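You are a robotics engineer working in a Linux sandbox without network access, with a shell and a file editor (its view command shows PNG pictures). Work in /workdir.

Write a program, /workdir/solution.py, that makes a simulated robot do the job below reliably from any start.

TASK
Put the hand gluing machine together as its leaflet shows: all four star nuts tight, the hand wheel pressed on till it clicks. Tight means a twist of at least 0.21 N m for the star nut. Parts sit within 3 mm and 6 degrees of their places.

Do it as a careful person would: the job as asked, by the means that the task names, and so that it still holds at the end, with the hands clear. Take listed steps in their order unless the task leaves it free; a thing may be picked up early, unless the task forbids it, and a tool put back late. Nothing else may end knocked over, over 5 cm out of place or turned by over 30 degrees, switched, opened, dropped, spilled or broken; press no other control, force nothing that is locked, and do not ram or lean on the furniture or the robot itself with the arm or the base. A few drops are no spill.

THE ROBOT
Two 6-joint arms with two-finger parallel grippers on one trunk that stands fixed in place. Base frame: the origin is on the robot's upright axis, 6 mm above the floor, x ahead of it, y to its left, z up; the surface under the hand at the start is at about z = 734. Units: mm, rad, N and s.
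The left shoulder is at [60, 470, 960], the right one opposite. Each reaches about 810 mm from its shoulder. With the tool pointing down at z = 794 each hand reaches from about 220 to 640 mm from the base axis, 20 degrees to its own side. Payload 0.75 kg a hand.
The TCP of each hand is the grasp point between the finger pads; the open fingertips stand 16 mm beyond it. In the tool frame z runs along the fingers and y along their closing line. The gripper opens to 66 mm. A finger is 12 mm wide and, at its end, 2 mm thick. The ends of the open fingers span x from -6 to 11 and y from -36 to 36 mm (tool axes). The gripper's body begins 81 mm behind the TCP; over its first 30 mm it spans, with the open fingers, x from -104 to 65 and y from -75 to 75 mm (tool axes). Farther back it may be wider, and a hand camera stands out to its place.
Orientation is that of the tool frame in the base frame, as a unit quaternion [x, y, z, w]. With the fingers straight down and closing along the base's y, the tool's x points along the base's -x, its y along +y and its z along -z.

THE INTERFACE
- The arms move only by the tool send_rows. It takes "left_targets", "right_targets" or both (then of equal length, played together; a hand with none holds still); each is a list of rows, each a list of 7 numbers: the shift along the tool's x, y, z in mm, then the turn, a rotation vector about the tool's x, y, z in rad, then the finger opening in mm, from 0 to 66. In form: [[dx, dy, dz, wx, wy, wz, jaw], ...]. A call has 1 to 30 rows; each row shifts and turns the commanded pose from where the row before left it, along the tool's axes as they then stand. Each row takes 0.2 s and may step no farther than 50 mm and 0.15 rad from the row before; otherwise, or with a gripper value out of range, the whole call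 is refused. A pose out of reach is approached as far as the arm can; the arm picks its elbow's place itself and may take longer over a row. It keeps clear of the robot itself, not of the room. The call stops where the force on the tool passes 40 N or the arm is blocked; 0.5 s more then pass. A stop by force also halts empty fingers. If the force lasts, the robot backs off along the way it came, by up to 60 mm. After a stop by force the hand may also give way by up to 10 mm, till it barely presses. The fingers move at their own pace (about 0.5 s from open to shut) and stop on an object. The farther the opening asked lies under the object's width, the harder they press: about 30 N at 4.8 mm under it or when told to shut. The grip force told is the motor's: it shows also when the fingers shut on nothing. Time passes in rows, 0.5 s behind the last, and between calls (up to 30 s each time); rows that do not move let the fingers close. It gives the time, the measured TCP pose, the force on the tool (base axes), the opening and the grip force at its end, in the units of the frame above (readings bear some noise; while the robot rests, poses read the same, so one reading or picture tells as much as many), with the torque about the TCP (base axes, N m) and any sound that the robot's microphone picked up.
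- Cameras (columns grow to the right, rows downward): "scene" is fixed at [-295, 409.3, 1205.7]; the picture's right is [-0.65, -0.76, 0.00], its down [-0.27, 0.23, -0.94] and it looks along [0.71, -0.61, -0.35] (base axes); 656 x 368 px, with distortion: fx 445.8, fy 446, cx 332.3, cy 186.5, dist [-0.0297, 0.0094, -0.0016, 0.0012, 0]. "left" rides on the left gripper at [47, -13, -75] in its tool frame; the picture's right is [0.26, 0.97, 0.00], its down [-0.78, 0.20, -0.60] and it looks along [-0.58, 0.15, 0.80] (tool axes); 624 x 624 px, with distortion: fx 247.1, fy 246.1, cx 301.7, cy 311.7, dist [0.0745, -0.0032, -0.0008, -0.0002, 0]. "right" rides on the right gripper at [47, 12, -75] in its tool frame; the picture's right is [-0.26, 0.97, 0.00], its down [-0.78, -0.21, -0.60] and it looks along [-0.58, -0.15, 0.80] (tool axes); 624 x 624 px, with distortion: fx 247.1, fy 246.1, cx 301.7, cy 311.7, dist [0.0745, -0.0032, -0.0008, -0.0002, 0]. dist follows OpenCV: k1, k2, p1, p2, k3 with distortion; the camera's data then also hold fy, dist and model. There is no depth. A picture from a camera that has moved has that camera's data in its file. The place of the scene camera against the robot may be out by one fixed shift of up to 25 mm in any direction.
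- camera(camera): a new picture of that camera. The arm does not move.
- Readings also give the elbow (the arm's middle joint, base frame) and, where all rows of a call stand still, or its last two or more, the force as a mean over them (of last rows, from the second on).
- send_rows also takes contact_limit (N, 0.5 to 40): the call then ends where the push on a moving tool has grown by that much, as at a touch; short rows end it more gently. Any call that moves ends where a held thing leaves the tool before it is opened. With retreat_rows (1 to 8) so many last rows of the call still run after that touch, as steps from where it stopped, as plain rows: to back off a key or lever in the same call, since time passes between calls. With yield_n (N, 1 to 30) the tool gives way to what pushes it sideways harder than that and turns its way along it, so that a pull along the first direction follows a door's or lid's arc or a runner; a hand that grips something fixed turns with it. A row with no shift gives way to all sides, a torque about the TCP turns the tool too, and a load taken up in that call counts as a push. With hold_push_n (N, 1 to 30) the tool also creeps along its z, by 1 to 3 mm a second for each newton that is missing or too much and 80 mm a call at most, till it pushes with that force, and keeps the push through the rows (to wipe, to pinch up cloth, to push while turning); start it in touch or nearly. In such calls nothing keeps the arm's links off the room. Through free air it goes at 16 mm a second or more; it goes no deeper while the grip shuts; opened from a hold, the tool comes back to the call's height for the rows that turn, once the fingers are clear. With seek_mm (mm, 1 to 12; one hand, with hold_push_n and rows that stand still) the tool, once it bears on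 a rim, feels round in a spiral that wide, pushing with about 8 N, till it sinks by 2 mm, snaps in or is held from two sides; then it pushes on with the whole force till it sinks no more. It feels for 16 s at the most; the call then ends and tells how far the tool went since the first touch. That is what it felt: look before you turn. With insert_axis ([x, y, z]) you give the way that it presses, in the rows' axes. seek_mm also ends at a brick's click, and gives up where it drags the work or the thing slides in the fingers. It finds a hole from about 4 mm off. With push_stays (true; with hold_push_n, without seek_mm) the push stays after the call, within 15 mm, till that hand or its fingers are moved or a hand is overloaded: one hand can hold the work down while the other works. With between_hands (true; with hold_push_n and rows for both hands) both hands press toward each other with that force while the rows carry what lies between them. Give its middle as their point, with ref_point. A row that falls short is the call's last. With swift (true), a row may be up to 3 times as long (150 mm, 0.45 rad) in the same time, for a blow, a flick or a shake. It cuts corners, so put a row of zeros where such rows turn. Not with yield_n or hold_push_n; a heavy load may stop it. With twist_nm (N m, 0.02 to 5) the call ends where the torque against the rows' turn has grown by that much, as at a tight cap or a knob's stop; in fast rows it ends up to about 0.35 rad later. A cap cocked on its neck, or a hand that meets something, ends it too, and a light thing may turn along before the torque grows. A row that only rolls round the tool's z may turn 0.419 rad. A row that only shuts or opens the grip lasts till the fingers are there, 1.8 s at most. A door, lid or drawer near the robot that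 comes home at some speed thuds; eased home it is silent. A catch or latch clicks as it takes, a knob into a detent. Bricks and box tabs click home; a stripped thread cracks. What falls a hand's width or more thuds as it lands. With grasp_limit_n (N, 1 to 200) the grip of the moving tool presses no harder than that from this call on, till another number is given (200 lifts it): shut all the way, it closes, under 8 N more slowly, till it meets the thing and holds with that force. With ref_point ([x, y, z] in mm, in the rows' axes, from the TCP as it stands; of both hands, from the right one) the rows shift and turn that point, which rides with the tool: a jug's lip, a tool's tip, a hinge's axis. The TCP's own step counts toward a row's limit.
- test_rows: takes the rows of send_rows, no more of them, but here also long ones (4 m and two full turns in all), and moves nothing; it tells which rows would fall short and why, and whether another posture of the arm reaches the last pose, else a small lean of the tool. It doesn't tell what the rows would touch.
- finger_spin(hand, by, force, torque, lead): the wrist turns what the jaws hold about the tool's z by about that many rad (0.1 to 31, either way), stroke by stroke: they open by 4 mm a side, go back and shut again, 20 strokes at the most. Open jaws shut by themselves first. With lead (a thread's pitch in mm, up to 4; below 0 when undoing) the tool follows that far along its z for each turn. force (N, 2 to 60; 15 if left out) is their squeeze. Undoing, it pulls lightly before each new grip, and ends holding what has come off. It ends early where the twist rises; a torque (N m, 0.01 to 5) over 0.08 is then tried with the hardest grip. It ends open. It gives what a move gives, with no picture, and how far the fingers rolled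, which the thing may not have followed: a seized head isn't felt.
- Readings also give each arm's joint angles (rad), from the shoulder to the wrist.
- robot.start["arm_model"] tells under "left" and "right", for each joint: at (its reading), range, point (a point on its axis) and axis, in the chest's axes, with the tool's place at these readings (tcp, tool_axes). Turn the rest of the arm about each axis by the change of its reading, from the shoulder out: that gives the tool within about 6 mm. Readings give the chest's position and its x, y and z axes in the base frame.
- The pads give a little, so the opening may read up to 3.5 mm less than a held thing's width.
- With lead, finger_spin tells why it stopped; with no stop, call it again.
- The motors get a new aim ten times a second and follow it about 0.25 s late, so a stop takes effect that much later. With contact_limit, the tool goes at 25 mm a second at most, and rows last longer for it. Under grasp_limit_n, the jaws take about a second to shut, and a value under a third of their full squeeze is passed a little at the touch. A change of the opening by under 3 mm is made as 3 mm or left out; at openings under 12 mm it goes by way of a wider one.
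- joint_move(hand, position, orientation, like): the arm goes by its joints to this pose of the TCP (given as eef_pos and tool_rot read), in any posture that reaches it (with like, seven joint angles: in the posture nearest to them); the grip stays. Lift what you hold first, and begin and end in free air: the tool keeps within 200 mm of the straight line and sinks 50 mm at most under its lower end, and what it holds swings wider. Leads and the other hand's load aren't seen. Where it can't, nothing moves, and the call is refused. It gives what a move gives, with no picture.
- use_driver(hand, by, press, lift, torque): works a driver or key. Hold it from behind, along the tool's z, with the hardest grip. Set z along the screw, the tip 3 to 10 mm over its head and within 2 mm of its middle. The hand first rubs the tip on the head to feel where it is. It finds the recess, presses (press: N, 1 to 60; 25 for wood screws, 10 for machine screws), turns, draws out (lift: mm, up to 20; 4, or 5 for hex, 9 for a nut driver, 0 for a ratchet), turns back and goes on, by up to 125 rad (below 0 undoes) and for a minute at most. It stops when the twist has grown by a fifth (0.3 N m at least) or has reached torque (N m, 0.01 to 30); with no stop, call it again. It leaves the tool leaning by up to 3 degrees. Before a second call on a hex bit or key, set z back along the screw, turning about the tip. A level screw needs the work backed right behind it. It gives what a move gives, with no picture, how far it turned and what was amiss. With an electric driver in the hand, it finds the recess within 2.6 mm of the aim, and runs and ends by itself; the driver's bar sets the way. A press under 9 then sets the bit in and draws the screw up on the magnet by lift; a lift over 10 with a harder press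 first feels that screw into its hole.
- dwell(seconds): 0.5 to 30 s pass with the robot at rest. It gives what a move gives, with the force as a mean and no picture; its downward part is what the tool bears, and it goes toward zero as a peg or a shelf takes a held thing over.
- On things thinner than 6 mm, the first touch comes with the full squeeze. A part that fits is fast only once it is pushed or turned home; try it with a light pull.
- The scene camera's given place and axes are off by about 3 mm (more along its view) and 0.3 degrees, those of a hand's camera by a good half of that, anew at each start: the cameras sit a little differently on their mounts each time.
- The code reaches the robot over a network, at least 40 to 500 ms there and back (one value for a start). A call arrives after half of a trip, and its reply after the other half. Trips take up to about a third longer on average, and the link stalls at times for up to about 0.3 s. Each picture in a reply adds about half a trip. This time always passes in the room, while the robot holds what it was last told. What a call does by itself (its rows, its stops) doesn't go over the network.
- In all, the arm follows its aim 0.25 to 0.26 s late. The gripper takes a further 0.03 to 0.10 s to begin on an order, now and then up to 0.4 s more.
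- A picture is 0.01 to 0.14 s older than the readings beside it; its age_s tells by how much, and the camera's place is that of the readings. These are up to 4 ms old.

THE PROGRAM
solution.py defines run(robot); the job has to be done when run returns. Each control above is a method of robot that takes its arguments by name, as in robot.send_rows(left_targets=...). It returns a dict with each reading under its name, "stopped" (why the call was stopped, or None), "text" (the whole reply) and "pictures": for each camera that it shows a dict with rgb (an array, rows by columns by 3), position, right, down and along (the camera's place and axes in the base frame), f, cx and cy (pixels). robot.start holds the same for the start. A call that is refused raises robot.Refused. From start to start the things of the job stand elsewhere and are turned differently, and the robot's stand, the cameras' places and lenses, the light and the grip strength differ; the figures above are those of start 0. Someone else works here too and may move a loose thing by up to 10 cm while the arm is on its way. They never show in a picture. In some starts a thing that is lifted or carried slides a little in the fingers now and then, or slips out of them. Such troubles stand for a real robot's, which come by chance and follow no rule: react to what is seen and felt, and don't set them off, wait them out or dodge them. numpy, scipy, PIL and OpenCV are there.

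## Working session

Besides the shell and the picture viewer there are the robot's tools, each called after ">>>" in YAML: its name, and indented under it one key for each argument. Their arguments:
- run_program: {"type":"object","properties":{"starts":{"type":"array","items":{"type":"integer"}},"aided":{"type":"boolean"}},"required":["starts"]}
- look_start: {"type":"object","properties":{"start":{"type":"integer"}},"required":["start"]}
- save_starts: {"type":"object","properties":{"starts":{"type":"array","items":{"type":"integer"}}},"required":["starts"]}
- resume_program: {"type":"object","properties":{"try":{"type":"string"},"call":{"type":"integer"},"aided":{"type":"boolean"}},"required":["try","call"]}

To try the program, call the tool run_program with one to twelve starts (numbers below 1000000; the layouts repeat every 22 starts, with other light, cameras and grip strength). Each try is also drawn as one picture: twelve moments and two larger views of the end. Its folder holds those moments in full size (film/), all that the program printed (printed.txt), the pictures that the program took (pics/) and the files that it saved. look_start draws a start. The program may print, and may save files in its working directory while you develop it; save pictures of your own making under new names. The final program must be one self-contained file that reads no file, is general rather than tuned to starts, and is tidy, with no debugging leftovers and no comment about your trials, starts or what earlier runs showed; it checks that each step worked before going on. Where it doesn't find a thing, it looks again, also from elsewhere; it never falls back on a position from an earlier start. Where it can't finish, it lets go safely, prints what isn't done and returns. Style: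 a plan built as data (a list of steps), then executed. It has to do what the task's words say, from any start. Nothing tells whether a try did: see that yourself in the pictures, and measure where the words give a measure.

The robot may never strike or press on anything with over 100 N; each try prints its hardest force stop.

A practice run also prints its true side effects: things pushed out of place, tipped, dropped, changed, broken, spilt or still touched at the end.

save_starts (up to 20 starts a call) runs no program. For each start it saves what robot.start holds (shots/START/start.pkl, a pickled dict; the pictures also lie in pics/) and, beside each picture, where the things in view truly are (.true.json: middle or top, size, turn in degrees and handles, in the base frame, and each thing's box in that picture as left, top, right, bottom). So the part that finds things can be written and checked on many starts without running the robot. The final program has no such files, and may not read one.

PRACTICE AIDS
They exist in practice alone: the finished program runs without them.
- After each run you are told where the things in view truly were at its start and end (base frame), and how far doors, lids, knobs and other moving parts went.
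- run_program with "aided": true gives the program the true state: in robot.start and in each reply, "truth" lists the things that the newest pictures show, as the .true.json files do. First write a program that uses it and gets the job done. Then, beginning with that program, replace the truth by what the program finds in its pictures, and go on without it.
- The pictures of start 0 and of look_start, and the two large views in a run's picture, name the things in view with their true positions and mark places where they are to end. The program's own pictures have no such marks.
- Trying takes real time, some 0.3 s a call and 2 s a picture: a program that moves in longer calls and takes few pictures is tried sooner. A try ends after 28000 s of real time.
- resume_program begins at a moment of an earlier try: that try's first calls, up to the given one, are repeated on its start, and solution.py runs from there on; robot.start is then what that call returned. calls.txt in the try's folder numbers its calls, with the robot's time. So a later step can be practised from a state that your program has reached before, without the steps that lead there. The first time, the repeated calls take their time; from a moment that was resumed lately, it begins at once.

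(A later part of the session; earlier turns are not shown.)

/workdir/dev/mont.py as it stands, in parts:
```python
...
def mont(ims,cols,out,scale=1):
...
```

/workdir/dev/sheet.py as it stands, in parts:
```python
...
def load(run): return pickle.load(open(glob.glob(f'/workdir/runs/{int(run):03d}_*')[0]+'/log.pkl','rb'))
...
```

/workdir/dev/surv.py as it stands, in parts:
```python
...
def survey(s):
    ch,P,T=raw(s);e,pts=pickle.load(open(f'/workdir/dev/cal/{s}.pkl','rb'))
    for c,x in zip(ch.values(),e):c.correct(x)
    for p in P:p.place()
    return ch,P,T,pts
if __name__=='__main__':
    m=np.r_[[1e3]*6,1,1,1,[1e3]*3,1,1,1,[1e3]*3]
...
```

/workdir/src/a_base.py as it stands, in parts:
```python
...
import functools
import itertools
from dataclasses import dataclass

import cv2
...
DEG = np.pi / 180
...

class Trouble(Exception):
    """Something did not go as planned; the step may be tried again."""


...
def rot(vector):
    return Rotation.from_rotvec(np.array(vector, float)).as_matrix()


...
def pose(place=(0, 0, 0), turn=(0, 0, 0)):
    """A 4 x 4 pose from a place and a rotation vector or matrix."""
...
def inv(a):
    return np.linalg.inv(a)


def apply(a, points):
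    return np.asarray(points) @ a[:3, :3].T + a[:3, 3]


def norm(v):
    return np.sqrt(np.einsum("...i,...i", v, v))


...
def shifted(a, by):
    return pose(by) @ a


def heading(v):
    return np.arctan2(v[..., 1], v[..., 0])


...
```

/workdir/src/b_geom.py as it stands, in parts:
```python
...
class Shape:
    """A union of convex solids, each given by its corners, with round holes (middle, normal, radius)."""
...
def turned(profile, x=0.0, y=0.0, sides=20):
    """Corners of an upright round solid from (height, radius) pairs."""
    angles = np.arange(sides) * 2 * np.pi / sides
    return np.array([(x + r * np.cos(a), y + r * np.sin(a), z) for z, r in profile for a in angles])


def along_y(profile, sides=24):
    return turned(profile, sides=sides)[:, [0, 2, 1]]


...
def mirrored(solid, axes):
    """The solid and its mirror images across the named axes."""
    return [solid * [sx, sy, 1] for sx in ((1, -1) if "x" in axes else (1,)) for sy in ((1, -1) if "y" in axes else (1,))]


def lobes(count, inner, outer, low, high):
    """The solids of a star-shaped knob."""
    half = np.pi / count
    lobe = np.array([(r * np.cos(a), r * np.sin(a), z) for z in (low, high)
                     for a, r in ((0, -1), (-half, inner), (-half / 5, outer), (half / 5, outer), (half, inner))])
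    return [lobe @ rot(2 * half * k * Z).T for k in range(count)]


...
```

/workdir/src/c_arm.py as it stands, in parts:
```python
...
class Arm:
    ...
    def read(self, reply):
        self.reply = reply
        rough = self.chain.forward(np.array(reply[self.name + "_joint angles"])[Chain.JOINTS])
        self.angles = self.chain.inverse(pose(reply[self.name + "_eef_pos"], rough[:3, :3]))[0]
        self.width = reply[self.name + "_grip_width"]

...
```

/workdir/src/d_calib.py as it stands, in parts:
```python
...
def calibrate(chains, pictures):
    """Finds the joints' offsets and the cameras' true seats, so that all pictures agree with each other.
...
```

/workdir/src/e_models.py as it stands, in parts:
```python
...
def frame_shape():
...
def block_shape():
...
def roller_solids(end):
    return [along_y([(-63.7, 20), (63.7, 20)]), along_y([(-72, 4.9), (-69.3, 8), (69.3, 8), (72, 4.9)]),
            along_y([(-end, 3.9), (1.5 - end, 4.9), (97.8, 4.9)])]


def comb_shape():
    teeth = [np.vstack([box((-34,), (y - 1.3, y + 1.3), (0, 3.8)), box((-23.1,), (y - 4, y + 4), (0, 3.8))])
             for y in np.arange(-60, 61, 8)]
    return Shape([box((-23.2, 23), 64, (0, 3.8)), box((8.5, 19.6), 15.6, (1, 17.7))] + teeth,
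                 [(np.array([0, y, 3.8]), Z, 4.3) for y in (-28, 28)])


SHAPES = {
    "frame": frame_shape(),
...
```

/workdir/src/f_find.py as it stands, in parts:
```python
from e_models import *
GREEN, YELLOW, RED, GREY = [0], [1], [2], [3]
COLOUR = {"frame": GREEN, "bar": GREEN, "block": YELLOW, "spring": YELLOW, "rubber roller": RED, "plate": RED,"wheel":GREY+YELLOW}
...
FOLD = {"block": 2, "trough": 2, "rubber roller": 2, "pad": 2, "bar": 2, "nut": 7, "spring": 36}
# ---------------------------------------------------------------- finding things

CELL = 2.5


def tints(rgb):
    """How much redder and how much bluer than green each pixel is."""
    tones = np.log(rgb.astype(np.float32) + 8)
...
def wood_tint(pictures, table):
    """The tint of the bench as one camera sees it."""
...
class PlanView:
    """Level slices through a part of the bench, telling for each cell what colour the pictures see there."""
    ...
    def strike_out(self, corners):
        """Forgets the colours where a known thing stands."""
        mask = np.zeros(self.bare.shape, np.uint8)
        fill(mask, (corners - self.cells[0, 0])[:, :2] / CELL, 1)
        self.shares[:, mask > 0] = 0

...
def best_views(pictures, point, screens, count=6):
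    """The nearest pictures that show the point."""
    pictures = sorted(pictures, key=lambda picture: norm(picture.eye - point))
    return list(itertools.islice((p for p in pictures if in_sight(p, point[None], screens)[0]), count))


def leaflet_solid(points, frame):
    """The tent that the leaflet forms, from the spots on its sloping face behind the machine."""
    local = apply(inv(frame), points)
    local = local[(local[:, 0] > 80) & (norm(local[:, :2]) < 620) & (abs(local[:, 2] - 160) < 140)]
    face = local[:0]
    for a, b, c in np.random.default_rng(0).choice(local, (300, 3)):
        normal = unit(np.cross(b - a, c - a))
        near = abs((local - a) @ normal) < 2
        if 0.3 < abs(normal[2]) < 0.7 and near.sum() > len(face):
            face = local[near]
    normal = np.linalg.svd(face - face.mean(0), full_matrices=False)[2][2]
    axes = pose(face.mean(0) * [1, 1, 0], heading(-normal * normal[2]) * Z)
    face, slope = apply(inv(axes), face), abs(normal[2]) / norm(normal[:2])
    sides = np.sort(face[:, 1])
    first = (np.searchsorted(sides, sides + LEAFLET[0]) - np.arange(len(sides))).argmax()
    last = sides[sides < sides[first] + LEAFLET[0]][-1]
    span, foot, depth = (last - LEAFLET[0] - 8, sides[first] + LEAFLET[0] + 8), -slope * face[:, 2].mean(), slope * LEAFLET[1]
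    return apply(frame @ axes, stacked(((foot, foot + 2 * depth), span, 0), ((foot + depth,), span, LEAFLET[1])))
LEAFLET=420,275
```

View /tmp/a.png

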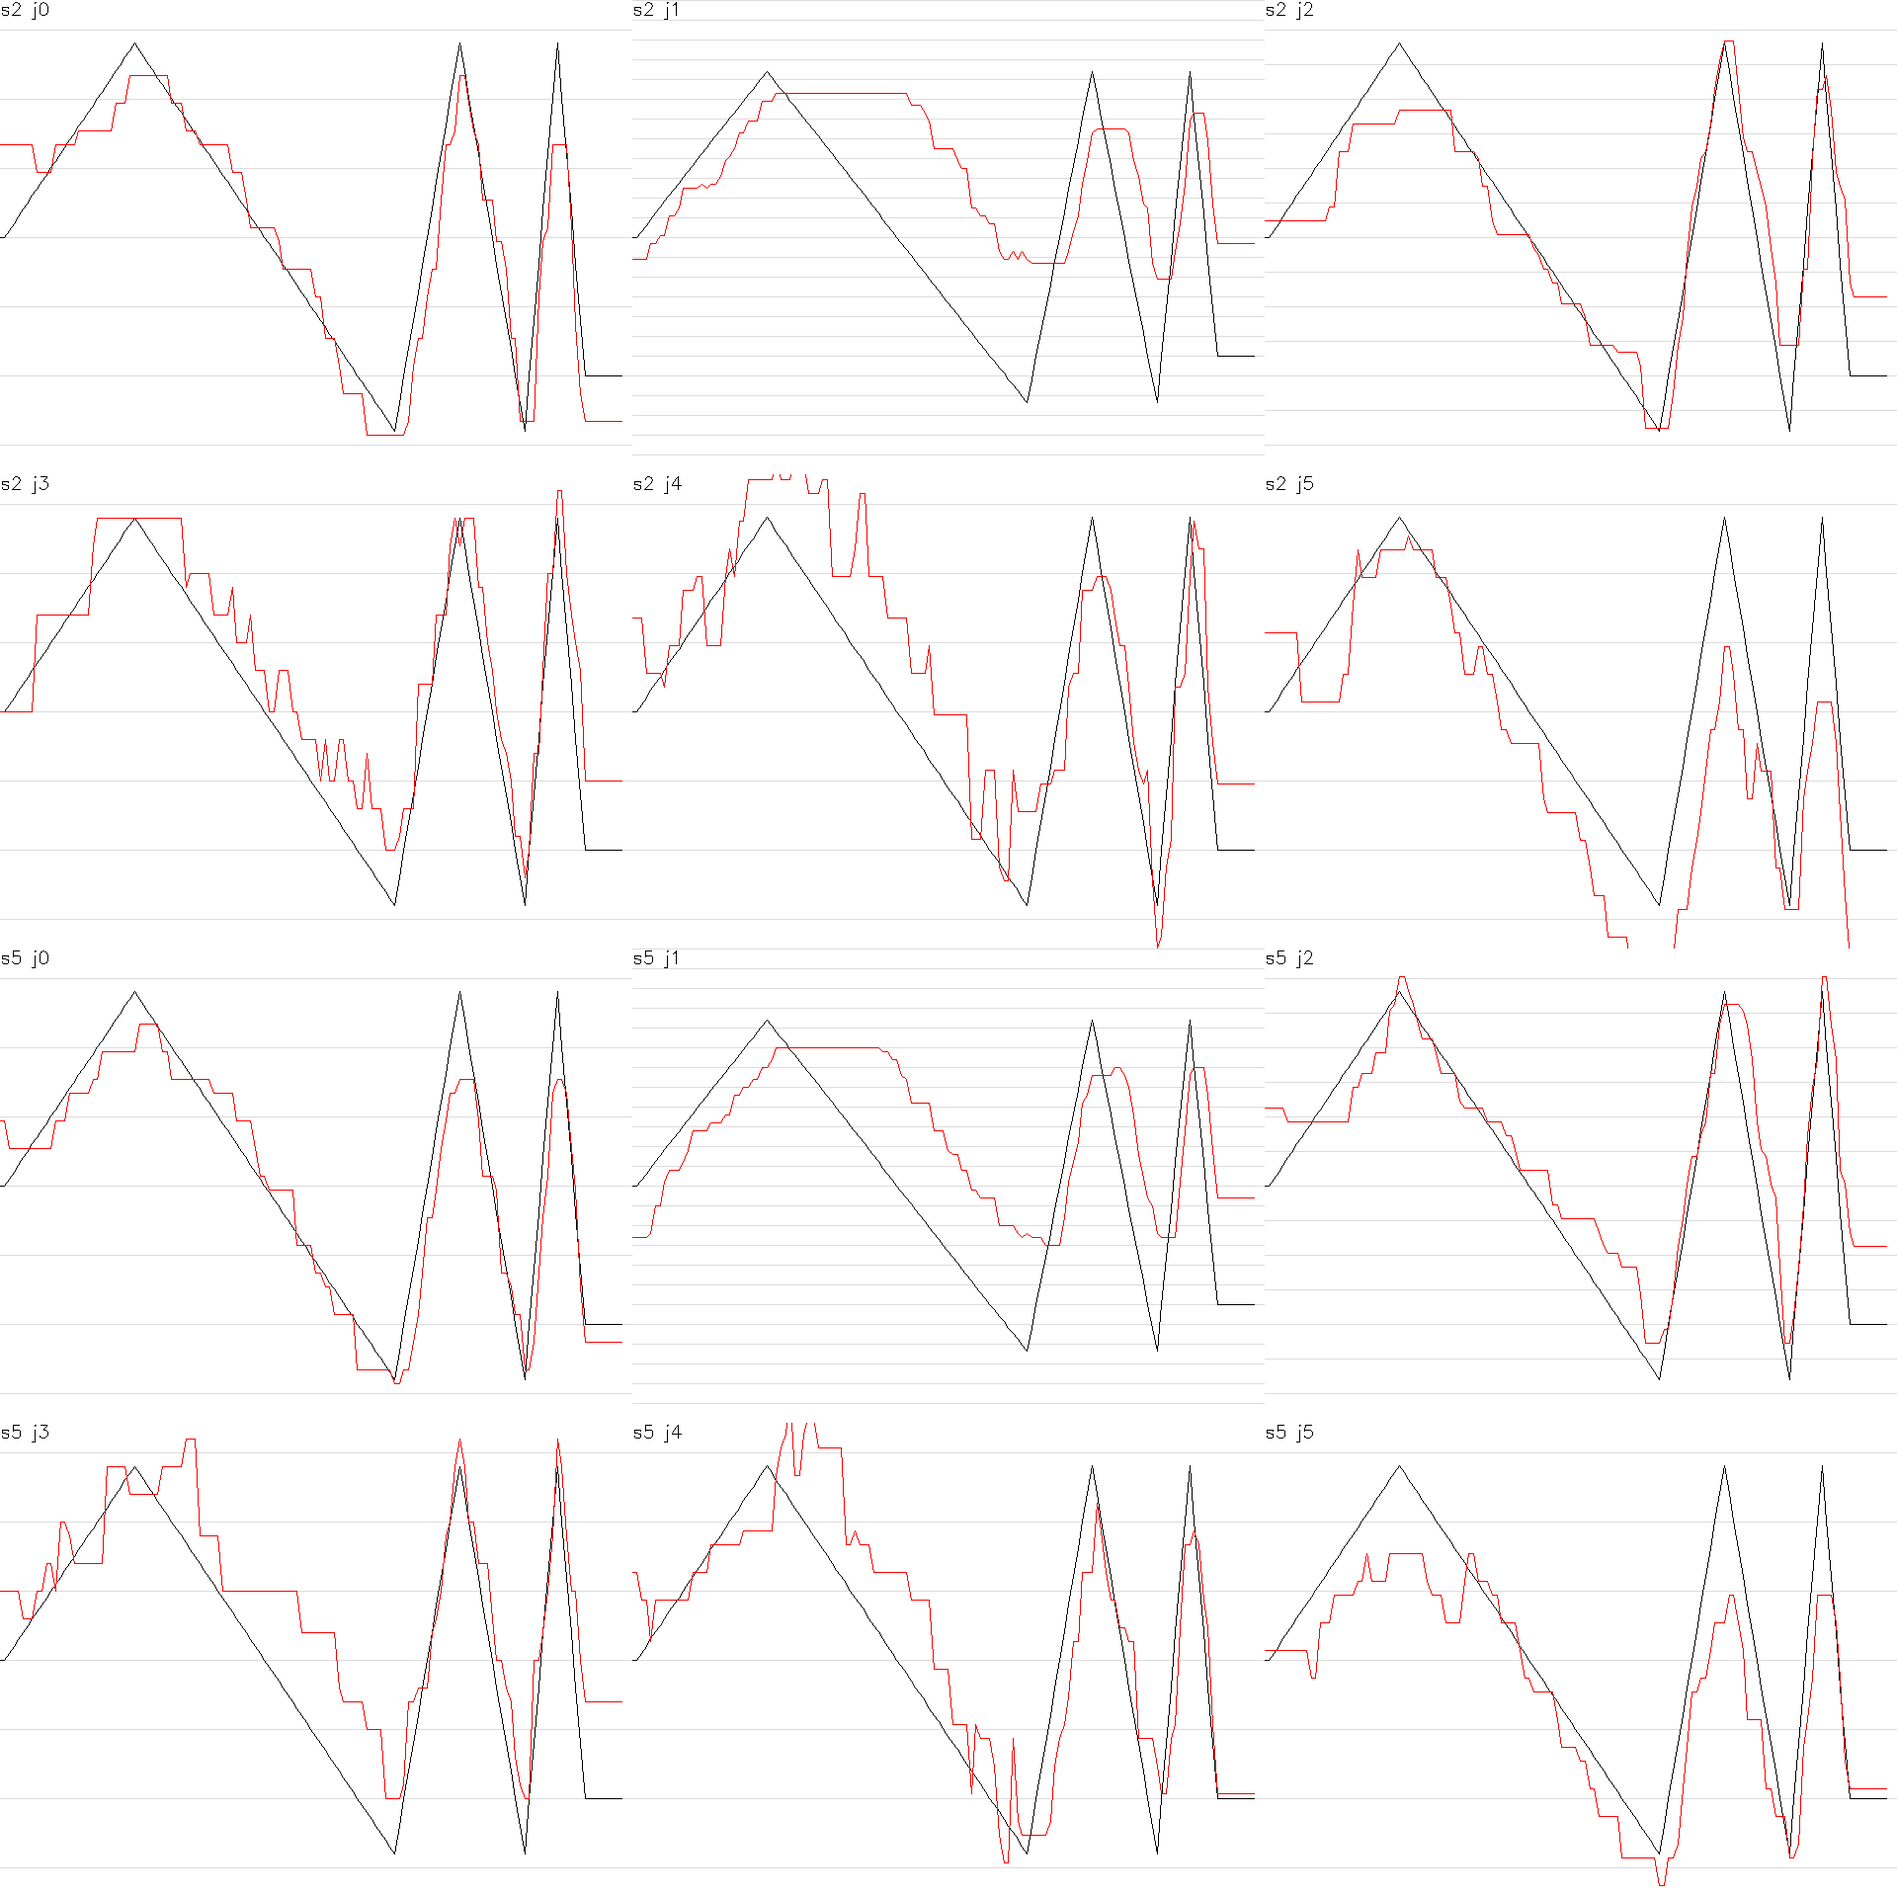

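```bash
cd /workdir && cp -r src old/src2 && python - <<'EOF'
b=open('src/e_models.py').read()
b=b[:b.index("SHAPES = {")]+'''@dataclass(eq=False)
class Kind:
    """A sort of part: its looks, its symmetry, how it is supplied and where it can be pinched."""

    name: str
    count: int
    shape: Shape
    colour: list
    pinches: list       # each a point between the pads, the closing line, the width there and a handicap
    folds: int = 1      # it fits in this many ways round its z
    rolls: bool = False  # it fits in any way round its y
    raised: float = 0   # height of its origin over the bench, as supplied
    holder: tuple = ()  # the solids of what it is supplied on

    def turns(self):
        """The turns after which it fits just as well."""
        return np.array([pose(turn=2 * np.pi * k / self.folds * Z) @ pose(turn=a * DEG * Y)
                         for k in range(self.folds) for a in (range(0, 360, 15) if self.rolls else [0])])


def pinches(axes, width, xs=(0,), ys=(0,), zs=(0,), handicap=0.0):
    """Pinches on a grid of points; the farther from the first of them, the less they are liked."""
    points = np.array(list(itertools.product(xs, ys, zs)), float)
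    return [(point, axis, width, handicap + 0.04 * norm(point - points[0])) for axis in axes for point in points]


def fan(axis, count):
    """Closing lines all round an axis."""
    return rot(np.outer(np.arange(count) * np.pi / count, axis)) @ X


GREEN, YELLOW, RED, GREY = [0], [1], [2], [3]
ASIDE = (0, -10, 10, -20, 20, -30, 30)
CRADLE = tuple(mirrored(box(38, (76, 92), (-27, 4)), "y"))
BATTENS = (box(30, 45, (-12, 0)),)
PLATFORM = box((-150, 180), 610, (772, 835))
LEAFLET_WIDTH, LEAFLET_HEIGHT = 420, 275

FRAME = frame_shape()
TROUGH = Kind("trough", 1, Shape(mirrored(box((28, 29.6), 69.4, (0, 35.7)), "x")
                                 + mirrored(box(29.6, (67.8, 69.4), (0, 35.7)), "y") + [box(29, 69, (0, 2))]),
              GREY, pinches([X], 59.2, ys=ASIDE, zs=(26, 31)), folds=2)
COMB = Kind("stripper comb", 1, comb_shape(), GREY, pinches([X], 11, [14], (0, -8, 8), [12]), raised=12, holder=BATTENS)
RUBBER = Kind("rubber roller", 1, Shape(roller_solids(97.8)), RED, pinches(fan(Y, 12), 40, ys=ASIDE),
              folds=2, rolls=True, raised=27, holder=CRADLE)
PLATE = Kind("feed plate", 1, Shape([box((-23, 34), 63.9, (0, 4.1))] + mirrored(box((-23, 22), (59.4, 63.9), (4, 17.7)), "y"),
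                                    [(np.array([0, y, 4.1]), Z, 4.3) for y in (-45, 45)]),
             RED, pinches([Y], 4.5, (0, -8, -16), [-61.6], [12]) + pinches([Y], 4.5, (0, -8, -16), [61.6], [12]),
             raised=12, holder=BATTENS)
STEEL = Kind("steel roller", 1, Shape(roller_solids(123.7) + [along_y([(-97, 4.9), (-99.7, 8), (-102.8, 8)])]),
             GREY + GREEN + RED, pinches(fan(Y, 12), 40, ys=ASIDE), rolls=True, raised=27, holder=CRADLE)
BAR = Kind("bridge bar", 2, Shape([np.vstack([box(42.9, 7, (0, 9.6)), box(38.9, 11, (0, 9.6))])],
                                  [(np.array([x, 0, 9.6]), Z, 4.6) for x in (-29, 29)]),
           GREEN, pinches([Y], 22, ASIDE[:5], zs=[5]), folds=2)
SPRING = Kind("rubber spring", 2, Shape([turned([(0, 8.8), (15.7, 8.8)], sides=24)], [(15.7 * Z, Z, 4.5)]),
              YELLOW, pinches(fan(Z, 12), 17.6, zs=[9]), folds=24)
BLOCK = Kind("bearing block", 4, block_shape(), YELLOW,
             pinches([Y], 22.8, (0, -9, 9), zs=(23, 14)) + pinches([X], 35.4, ys=(0, -6, 6), zs=(22, 32), handicap=1), folds=2)
WHEEL = Kind("hand wheel", 1, Shape([s[:, [0, 2, 1]] for s in lobes(12, 23.8, 27.7, -7, 7)] + [along_y([(0, 12), (15, 12)])],
                                    [(-7 * Y, -Y, 5.4), (15 * Y, Y, 5.4)]),
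             GREY + YELLOW, pinches(fan(Y, 6), 55.4), rolls=True, raised=34, holder=(box(34, 15, (-34, -15)),))
PAD = Kind("pressure pad", 2, Shape([box(12.9, 8.1, (0, 17.6)), turned([(17, 4.1), (24, 4.1), (27, 2.6)], sides=12)]
                                    + mirrored(box(17.7, (7.65, 11.4), (0, 17.6)), "y")),
           GREY, pinches([Y], 22.8, (0, -9, 9), zs=[9]) + pinches([X], 35.4, ys=(-8, 8), zs=[9], handicap=1), folds=2)
NUT = Kind("star nut", 4, Shape(lobes(7, 13, 14.9, 6.4, 18) + [turned([(0, 8.4), (7, 8.4)])], [(18 * Z, Z, 4.15)]),
           GREY, pinches(fan(Z, 7), 29, zs=[9]), folds=21)
KINDS = [TROUGH, COMB, RUBBER, PLATE, STEEL, BAR, SPRING, BLOCK, WHEEL, PAD, NUT]
'''
open('src/e_models.py','w').write(b)
a=open('src/f_find.py').read()
a="from e_models import *\n"+a[a.index("# ------"):]
a=a.replace("LEAFLET=420,275\n","").replace("LEAFLET[0]","LEAFLET_WIDTH").replace("LEAFLET[1]","LEAFLET_HEIGHT")
a+='''

@dataclass(eq=False)
class Thing:
    kind: Kind
    pose: np.ndarray
    fitted: bool = False

    @property
    def middle(self):
        return apply(self.pose, self.kind.shape.middle)


class Bench:
    """What is known of the workplace: the machine's frame, the parts, and what else stands in the way."""

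    def __init__(self, chains, pictures):
        points = calibrate(chains, pictures)
        self.woods = {chain: wood_tint([p for p in pictures if p.chain is chain], ROUGH_TABLE) for chain in chains}
        frame = self.find_frame(pictures)
        self.frame = pose(frame[:3, 3], heading(frame[:3, 0]) * Z)
        self.table = self.frame[2, 3]
        level = self.frame @ inv(frame)
        for chain in chains:
            chain.foot = level @ chain.foot
        for picture in pictures:
            picture.place()
        self.walls = [(Shape([solid], step=50), np.eye(4))
                      for solid in (leaflet_solid(apply(level, points), self.frame), PLATFORM)]
        self.things, self.holders, self.ground = [], [], []

    def find_frame(self, pictures):
        view = PlanView(pictures, self.woods, (150, -650), (700, 350), ROUGH_TABLE)
        slack = np.array([10, 10, 10, 0.01, 0.01, 0.1])
        rests = [pose(turn=a * DEG * Z) for a in range(0, 180, 4)]
        for guess, *_ in itertools.islice(view.guesses(FRAME.solids[:1], GREEN, rests, 30), 4):
            views = best_views(pictures, guess[:3, 3] + 50 * Z, [], 10)
            place, _ = max((fit(FRAME, guess @ pose(turn=a * Z), views[:5], slack, reach=12) for a in (0, np.pi)), key=SCORE)
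            place, score = fit(FRAME, place, views, slack)
            if score > 0.5:
                return place
        raise Trouble("the machine's frame was not found")

    def screens(self, but=None):
        """Everything that can hide something, as shapes with their poses."""
        return [(FRAME, self.frame), *self.walls, *((t.kind.shape, t.pose) for t in self.things if t is not but)]

    def missing(self, kind):
        return kind.count - sum(thing.kind is kind for thing in self.things)

    def find(self, kind, view, pictures, rest):
        """Looks for the missing parts of a kind, lying as in the pose `rest`; returns the ones found."""
        shape, found = kind.shape, []
        rest = shifted(rest, -apply(rest, shape.middle) * [1, 1, 0])
        rests = [pose(turn=a * DEG * Z) @ rest for a in range(0, 180, 10 if shape.radius > 40 else 20)]
        slack = np.array([10, 10, 1.5, 0.003, 0.003, 0.3])
        for shown, place in self.screens():
            view.strike_out(apply(place, shown.corners))
        for guesses in itertools.islice(view.guesses(shape.solids, kind.colour, rests, min(shape.radius, 35)), 14):
            if not self.missing(kind):
                break
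            middle, screens = apply(guesses[0], shape.middle), self.screens()
            views = best_views(pictures, middle, screens)
            guesses = guesses[:1 if shape.radius > 40 else 3]
            if kind.folds == 1 or rest[2, 2] < 0.9:
                body = apply(guesses[0], shape.solids[0].mean(0)) if kind is STEEL else middle
                guesses += [pose(body, np.pi * Z) @ shifted(guess, -body) for guess in guesses]
            place, _ = max((fit(shape, guess, views, slack, screens=screens, reach=7) for guess in guesses), key=SCORE)
            place, score = fit(shape, place, views, slack, screens=screens)
            thing = Thing(kind, place)
            log("guess", kind.name, thing.middle, "%.2f" % score)  #DEV
            if score > kind.proof and all(norm(thing.middle - other.middle) > 15 for other in self.things):
                found.append(thing)
                self.things.append(thing)
        return found

    def take_stock(self, pictures):
        """Finds the parts as they are supplied, and notes their holders and the ground that they stand on."""
        view = PlanView(pictures, self.woods, *AREA, self.table)
        for kind in filter(self.missing, KINDS):
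            for thing in self.find(kind, view, pictures, pose(kind.raised * Z)):
                self.ground.append(thing.middle[:2])
                if kind.holder:
                    self.holders.append((Shape(kind.holder, step=50), thing.pose))
'''
a=a.replace("CELL = 2.5\n","""CELL = 2.5
AREA = (80, -830), (780, 480)
ROUGH_TABLE = 738
SCORE = operator.itemgetter(1)
""")
open('src/f_find.py','w').write(a)
b=open('src/e_models.py').read()
b=b.replace("    holder: tuple = ()  # the solids of what it is supplied on\n","    holder: tuple = ()  # the solids of what it is supplied on\n    proof: float = 0.5  # the score of a fit that proves it is there\n")
b=b.replace("handicap=1), folds=2)\nWHEEL","handicap=1), folds=2, proof=0.42)\nWHEEL").replace("(-34, -15)),))","(-34, -15)),), proof=0.37)").replace("zs=[9]), folds=21)","zs=[9]), folds=21, proof=0.55)").replace("ASIDE[:5], zs=[5]), folds=2)","ASIDE[:5], zs=[5]), folds=2, proof=0.58)")
open('src/e_models.py','w').write(b)
a=open('src/a_base.py').read()
a=a.replace("import itertools\n","import itertools\nimport operator\n").replace('''class Trouble(''','''LOG = [False]  #DEV
def log(*a):  #DEV
    if LOG[0]: print(*a, flush=True)  #DEV
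class Trouble(''')
open('src/a_base.py','w').write(a)
EOF
cd dev; cat > bench.py <<'EOF'
from surv import *
from view import *
import f_find,pickle
from f_find import *
cv2.setNumThreads(1)
def bench(s,fresh=False):
    ch,P,T,pts=survey(s);f_find.calibrate=lambda c,p:pts
    B=Bench(list(ch.values()),P)
    if fresh: B.take_stock(P);pickle.dump(([(KINDS.index(t.kind),t.pose) for t in B.things],B.holders,B.ground),open(f'/workdir/dev/cal/b{s}.pkl','wb'))
    else:
        t,B.holders,B.ground=pickle.load(open(f'/workdir/dev/cal/b{s}.pkl','rb'));B.things=[Thing(KINDS[k],p) for k,p in t]
    return ch,P,B
if __name__=='__main__':
    for s in eval(sys.argv[1]):
        L=[];f_find.log=lambda *a:L.append(a);t=time.time();ch,P,B=bench(s,True)
        print(s,'%.0fs'%(time.time()-t),[k.name for k in KINDS if B.missing(k)],' '.join(k.name.split()[-1][:3]+':'+','.join(l[3][2:] for l in L if l[1]==k.name) for k in KINDS),'steel yaw %d'%next((heading(t.pose[:3,0])/DEG for t in B.things if t.kind is STEEL),999))
EOF
export OMP_NUM_THREADS=1; python bench.py 'range(11)' > /tmp/1.txt & python bench.py 'range(11,22)' >/tmp/2.txt; wait; cat /tmp/1.txt /tmp/2.txt
```

```text
0 8s [] tro:67 com:68 rol:67 pla:79 rol:20,62 bar:89,86 spr:90,86 blo:71,64,66,72 whe:57 pad:72,29,70 nut:78,75,84,76 steel yaw 100
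1 8s [] tro:65 com:72 rol:67 pla:77 rol:23,66 bar:85,82 spr:89,82 blo:61,63,64,72 whe:58 pad:73,73 nut:81,79,84,84 steel yaw 88
2 10s ['steel roller'] tro:64 com:77 rol:76 pla:74 rol:21,36,21,23,21,20,21,20,18,22,17,20,20,22 bar:88,88 spr:86,88 blo:71,69,71,72 whe:60 pad:77,76 nut:83,82,85,83 steel yaw 999
3 10s ['steel roller'] tro:64 com:72 rol:70 pla:72 rol:20,19,22,20,24,24,16,18,18,18,19,20,19,19 bar:84,80 spr:76,77 blo:62,60,55,63 whe:54 pad:62,30,29,31,69 nut:73,73,81,74 steel yaw 999
4 9s [] tro:64 com:76 rol:68 pla:77 rol:23,60 bar:88,86 spr:87,84 blo:66,67,65,64 whe:56 pad:77,27,26,27,32,70 nut:80,79,81,85 steel yaw 86
5 8s [] tro:63 com:70 rol:65 pla:77 rol:56 bar:88,86 spr:85,84 blo:67,66,22,71,63 whe:49 pad:70,66 nut:83,77,85,75 steel yaw 87
6 8s [] tro:67 com:74 rol:70 pla:77 rol:26,25,68 bar:90,85 spr:90,90 blo:70,70,62,68 whe:58 pad:75,29,29,25,25,71 nut:87,88,81,84 steel yaw 81
7 8s [] tro:24,63 com:76 rol:67 pla:70 rol:64 bar:81,77 spr:83,80 blo:67,67,59,64 whe:60 pad:27,63,27,29,26,67 nut:82,81,84,77 steel yaw 101
8 8s [] tro:58 com:72 rol:62 pla:74 rol:56 bar:87,80 spr:80,75 blo:62,61,58,61 whe:50 pad:66,71 nut:80,72,81,79 steel yaw 92
9 9s ['steel roller'] tro:68 com:76 rol:70 pla:77 rol:21,28,19,14,20,25,22,23,11,21,20,47,21,18 bar:86,87 spr:86,79 blo:70,67,66,71 whe:54 pad:74,73 nut:83,80,81,79 steel yaw 999
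10 9s [] tro:69 com:72 rol:70 pla:75 rol:67 bar:87,82 spr:86,84 blo:70,62,70,70 whe:60 pad:76,27,27,31,27,73 nut:83,84,82,82 steel yaw 78
11 8s [] tro:69 com:76 rol:66 pla:78 rol:22,66 bar:87,88 spr:83,87 blo:67,71,74,76 whe:59 pad:72,27,74 nut:80,84,88,85 steel yaw 92
12 8s [] tro:40,61 com:75 rol:68 pla:74 rol:27,73 bar:80,85 spr:81,88 blo:62,64,63,67 whe:59 pad:67,63 nut:87,79,87,74 steel yaw 98
13 8s [] tro:61 com:58 rol:60 pla:79 rol:58 bar:85,86 spr:84,82 blo:63,59,62,66 whe:50 pad:73,66 nut:79,75,75,84 steel yaw 101
14 8s [] tro:36,74 com:80 rol:74 pla:74 rol:71 bar:85,84 spr:85,86 blo:70,71,68,69 whe:61 pad:72,30,76 nut:80,84,87,84 steel yaw 78
15 10s ['steel roller'] tro:61 com:76 rol:72 pla:79 rol:23,22,21,32,23,25,19,22,21,27,22,23,22,22 bar:89,88 spr:87,88 blo:73,68,73,62 whe:58 pad:28,76,31,27,71 nut:84,82,83,84 steel yaw 999
16 8s [] tro:68 com:73 rol:69 pla:75 rol:63 bar:85,85 spr:84,87 blo:70,66,68,69 whe:61 pad:73,74 nut:82,83,84,86 steel yaw 88
17 9s [] tro:42,65 com:80 rol:70 pla:77 rol:23,21,64 bar:91,86 spr:89,88 blo:70,68,72,67 whe:61 pad:74,28,31,28,75 nut:84,86,78,83 steel yaw 75
18 13s ['stripper comb', 'steel roller', 'star nut'] tro:64 com:15,14,16,30,16,16,29,22,13,21,20,21,18,12 rol:59 pla:75 rol:24,18,39,22,22,43,20,15,17,18,23,22,14,24 bar:78,81 spr:76,85 blo:56,62,64,67 whe:41 pad:65,67 nut:75,77,24,18,14,25,24,25,22,25,19,34,15,18 steel yaw 999
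19 8s [] tro:65 com:73 rol:70 pla:78 rol:21,17,60 bar:88,89 spr:83,85 blo:75,63,68,67 whe:54 pad:72,77 nut:80,76,88,88 steel yaw 101
20 10s ['steel roller'] tro:70 com:77 rol:71 pla:77 rol:23,20,25,25,23,17,21,28,19,25,29,20,18,22 bar:88,87 spr:89,88 blo:67,68,75,69 whe:60 pad:76,77 nut:84,84,83,86 steel yaw 999
21 8s [] tro:66 com:67 rol:67 pla:72 rol:20,18,61 bar:86,83 spr:80,78 blo:63,65,68,70 whe:58 pad:25,70,27,65 nut:79,86,81,78 steel yaw 112
```

```bash
cd /workdir/dev && cat > t11.py <<'EOF'
from bench import *
ims=[]
for s in(2,3,15):
    ch,P,B=bench(s);V=PlanView(P,B.woods,*AREA,B.table)
    for sh,pl in B.screens():V.strike_out(apply(pl,sh.corners))
    for l in(3,4,5):
        sh=np.minimum(V.shares[l][...,STEEL.colour].sum(-1),1)**2;im=cv2.applyColorMap((255*sh).astype('u1'),cv2.COLORMAP_JET);im[V.bench==0]//=2;ims.append(im[::-1,::-1])
mont(ims,3,'/tmp/a.png',1.2)
EOF
python t11.py
```

```text
(no output)
```

View /tmp/a.png

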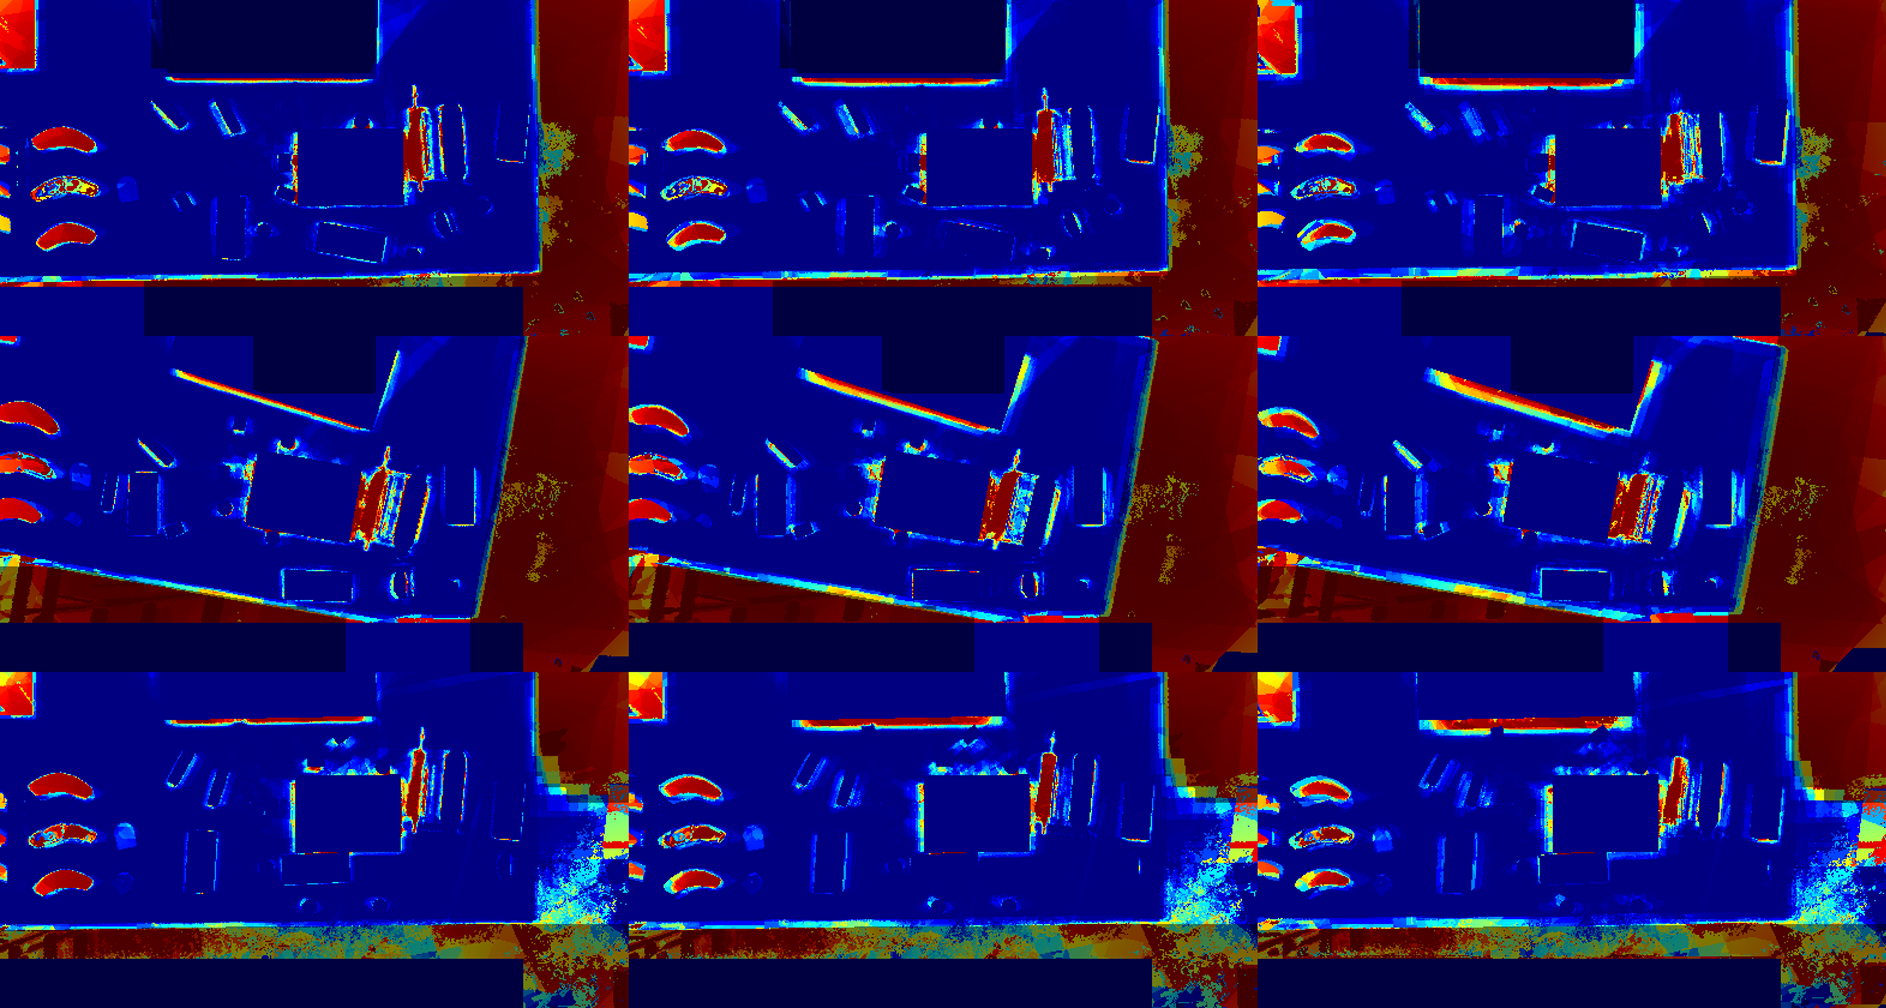

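```bash
cd /workdir && python - <<'EOF'
a=open('src/f_find.py').read()
a=a.replace('''        for guesses in itertools.islice(view.guesses(shape.solids, kind.colour, rests, min(shape.radius, 35)), 14):
''','''        places = view.guesses(shape.solids, kind.colour, rests, min(shape.radius, 35))
        beside = [[t.pose @ pose(x * X)] for t in self.things for x in (72, -72) if kind.holder is t.kind.holder is CRADLE]
        for guesses in itertools.islice(itertools.chain(beside, places), 14):
''')
open('src/f_find.py','w').write(a)
b=open('src/e_models.py').read()
b=b.replace("GREY + GREEN + RED, pinches","GREY, pinches").replace("rolls=True, raised=27, holder=CRADLE)\nBAR","rolls=True, raised=27, holder=CRADLE, proof=0.48)\nBAR")
open('src/e_models.py','w').write(b)
EOF
cd dev;export OMP_NUM_THREADS=1; python bench.py 'range(11)' > /tmp/1.txt & python bench.py 'range(11,22)' >/tmp/2.txt; wait; cat /tmp/1.txt /tmp/2.txt | sed 's/tro.*pla:/ /;s/bar:.*steel//'
```

```text
0 8s []  79 rol:62  yaw 100
1 8s []  77 rol:65  yaw 88
2 8s []  74 rol:67  yaw 93
3 9s []  72 rol:59  yaw 77
4 8s []  77 rol:60  yaw 85
5 8s []  77 rol:56  yaw 87
6 8s []  77 rol:69  yaw 81
7 8s []  70 rol:64  yaw 101
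8 7s []  74 rol:56  yaw 92
9 8s []  77 rol:62  yaw 79
10 8s []  75 rol:69  yaw 78
11 8s []  78 rol:65  yaw 92
12 8s []  74 rol:73  yaw 98
13 8s []  79 rol:60  yaw 101
14 8s []  74 rol:70  yaw 78
15 8s []  79 rol:67  yaw 84
16 8s []  75 rol:63  yaw 88
17 8s []  77 rol:65  yaw 75
18 11s ['stripper comb', 'star nut']  75 rol:50  yaw 65
19 7s []  78 rol:60  yaw 101
20 8s []  77 rol:62  yaw 84
21 8s []  72 rol:60  yaw 112
```

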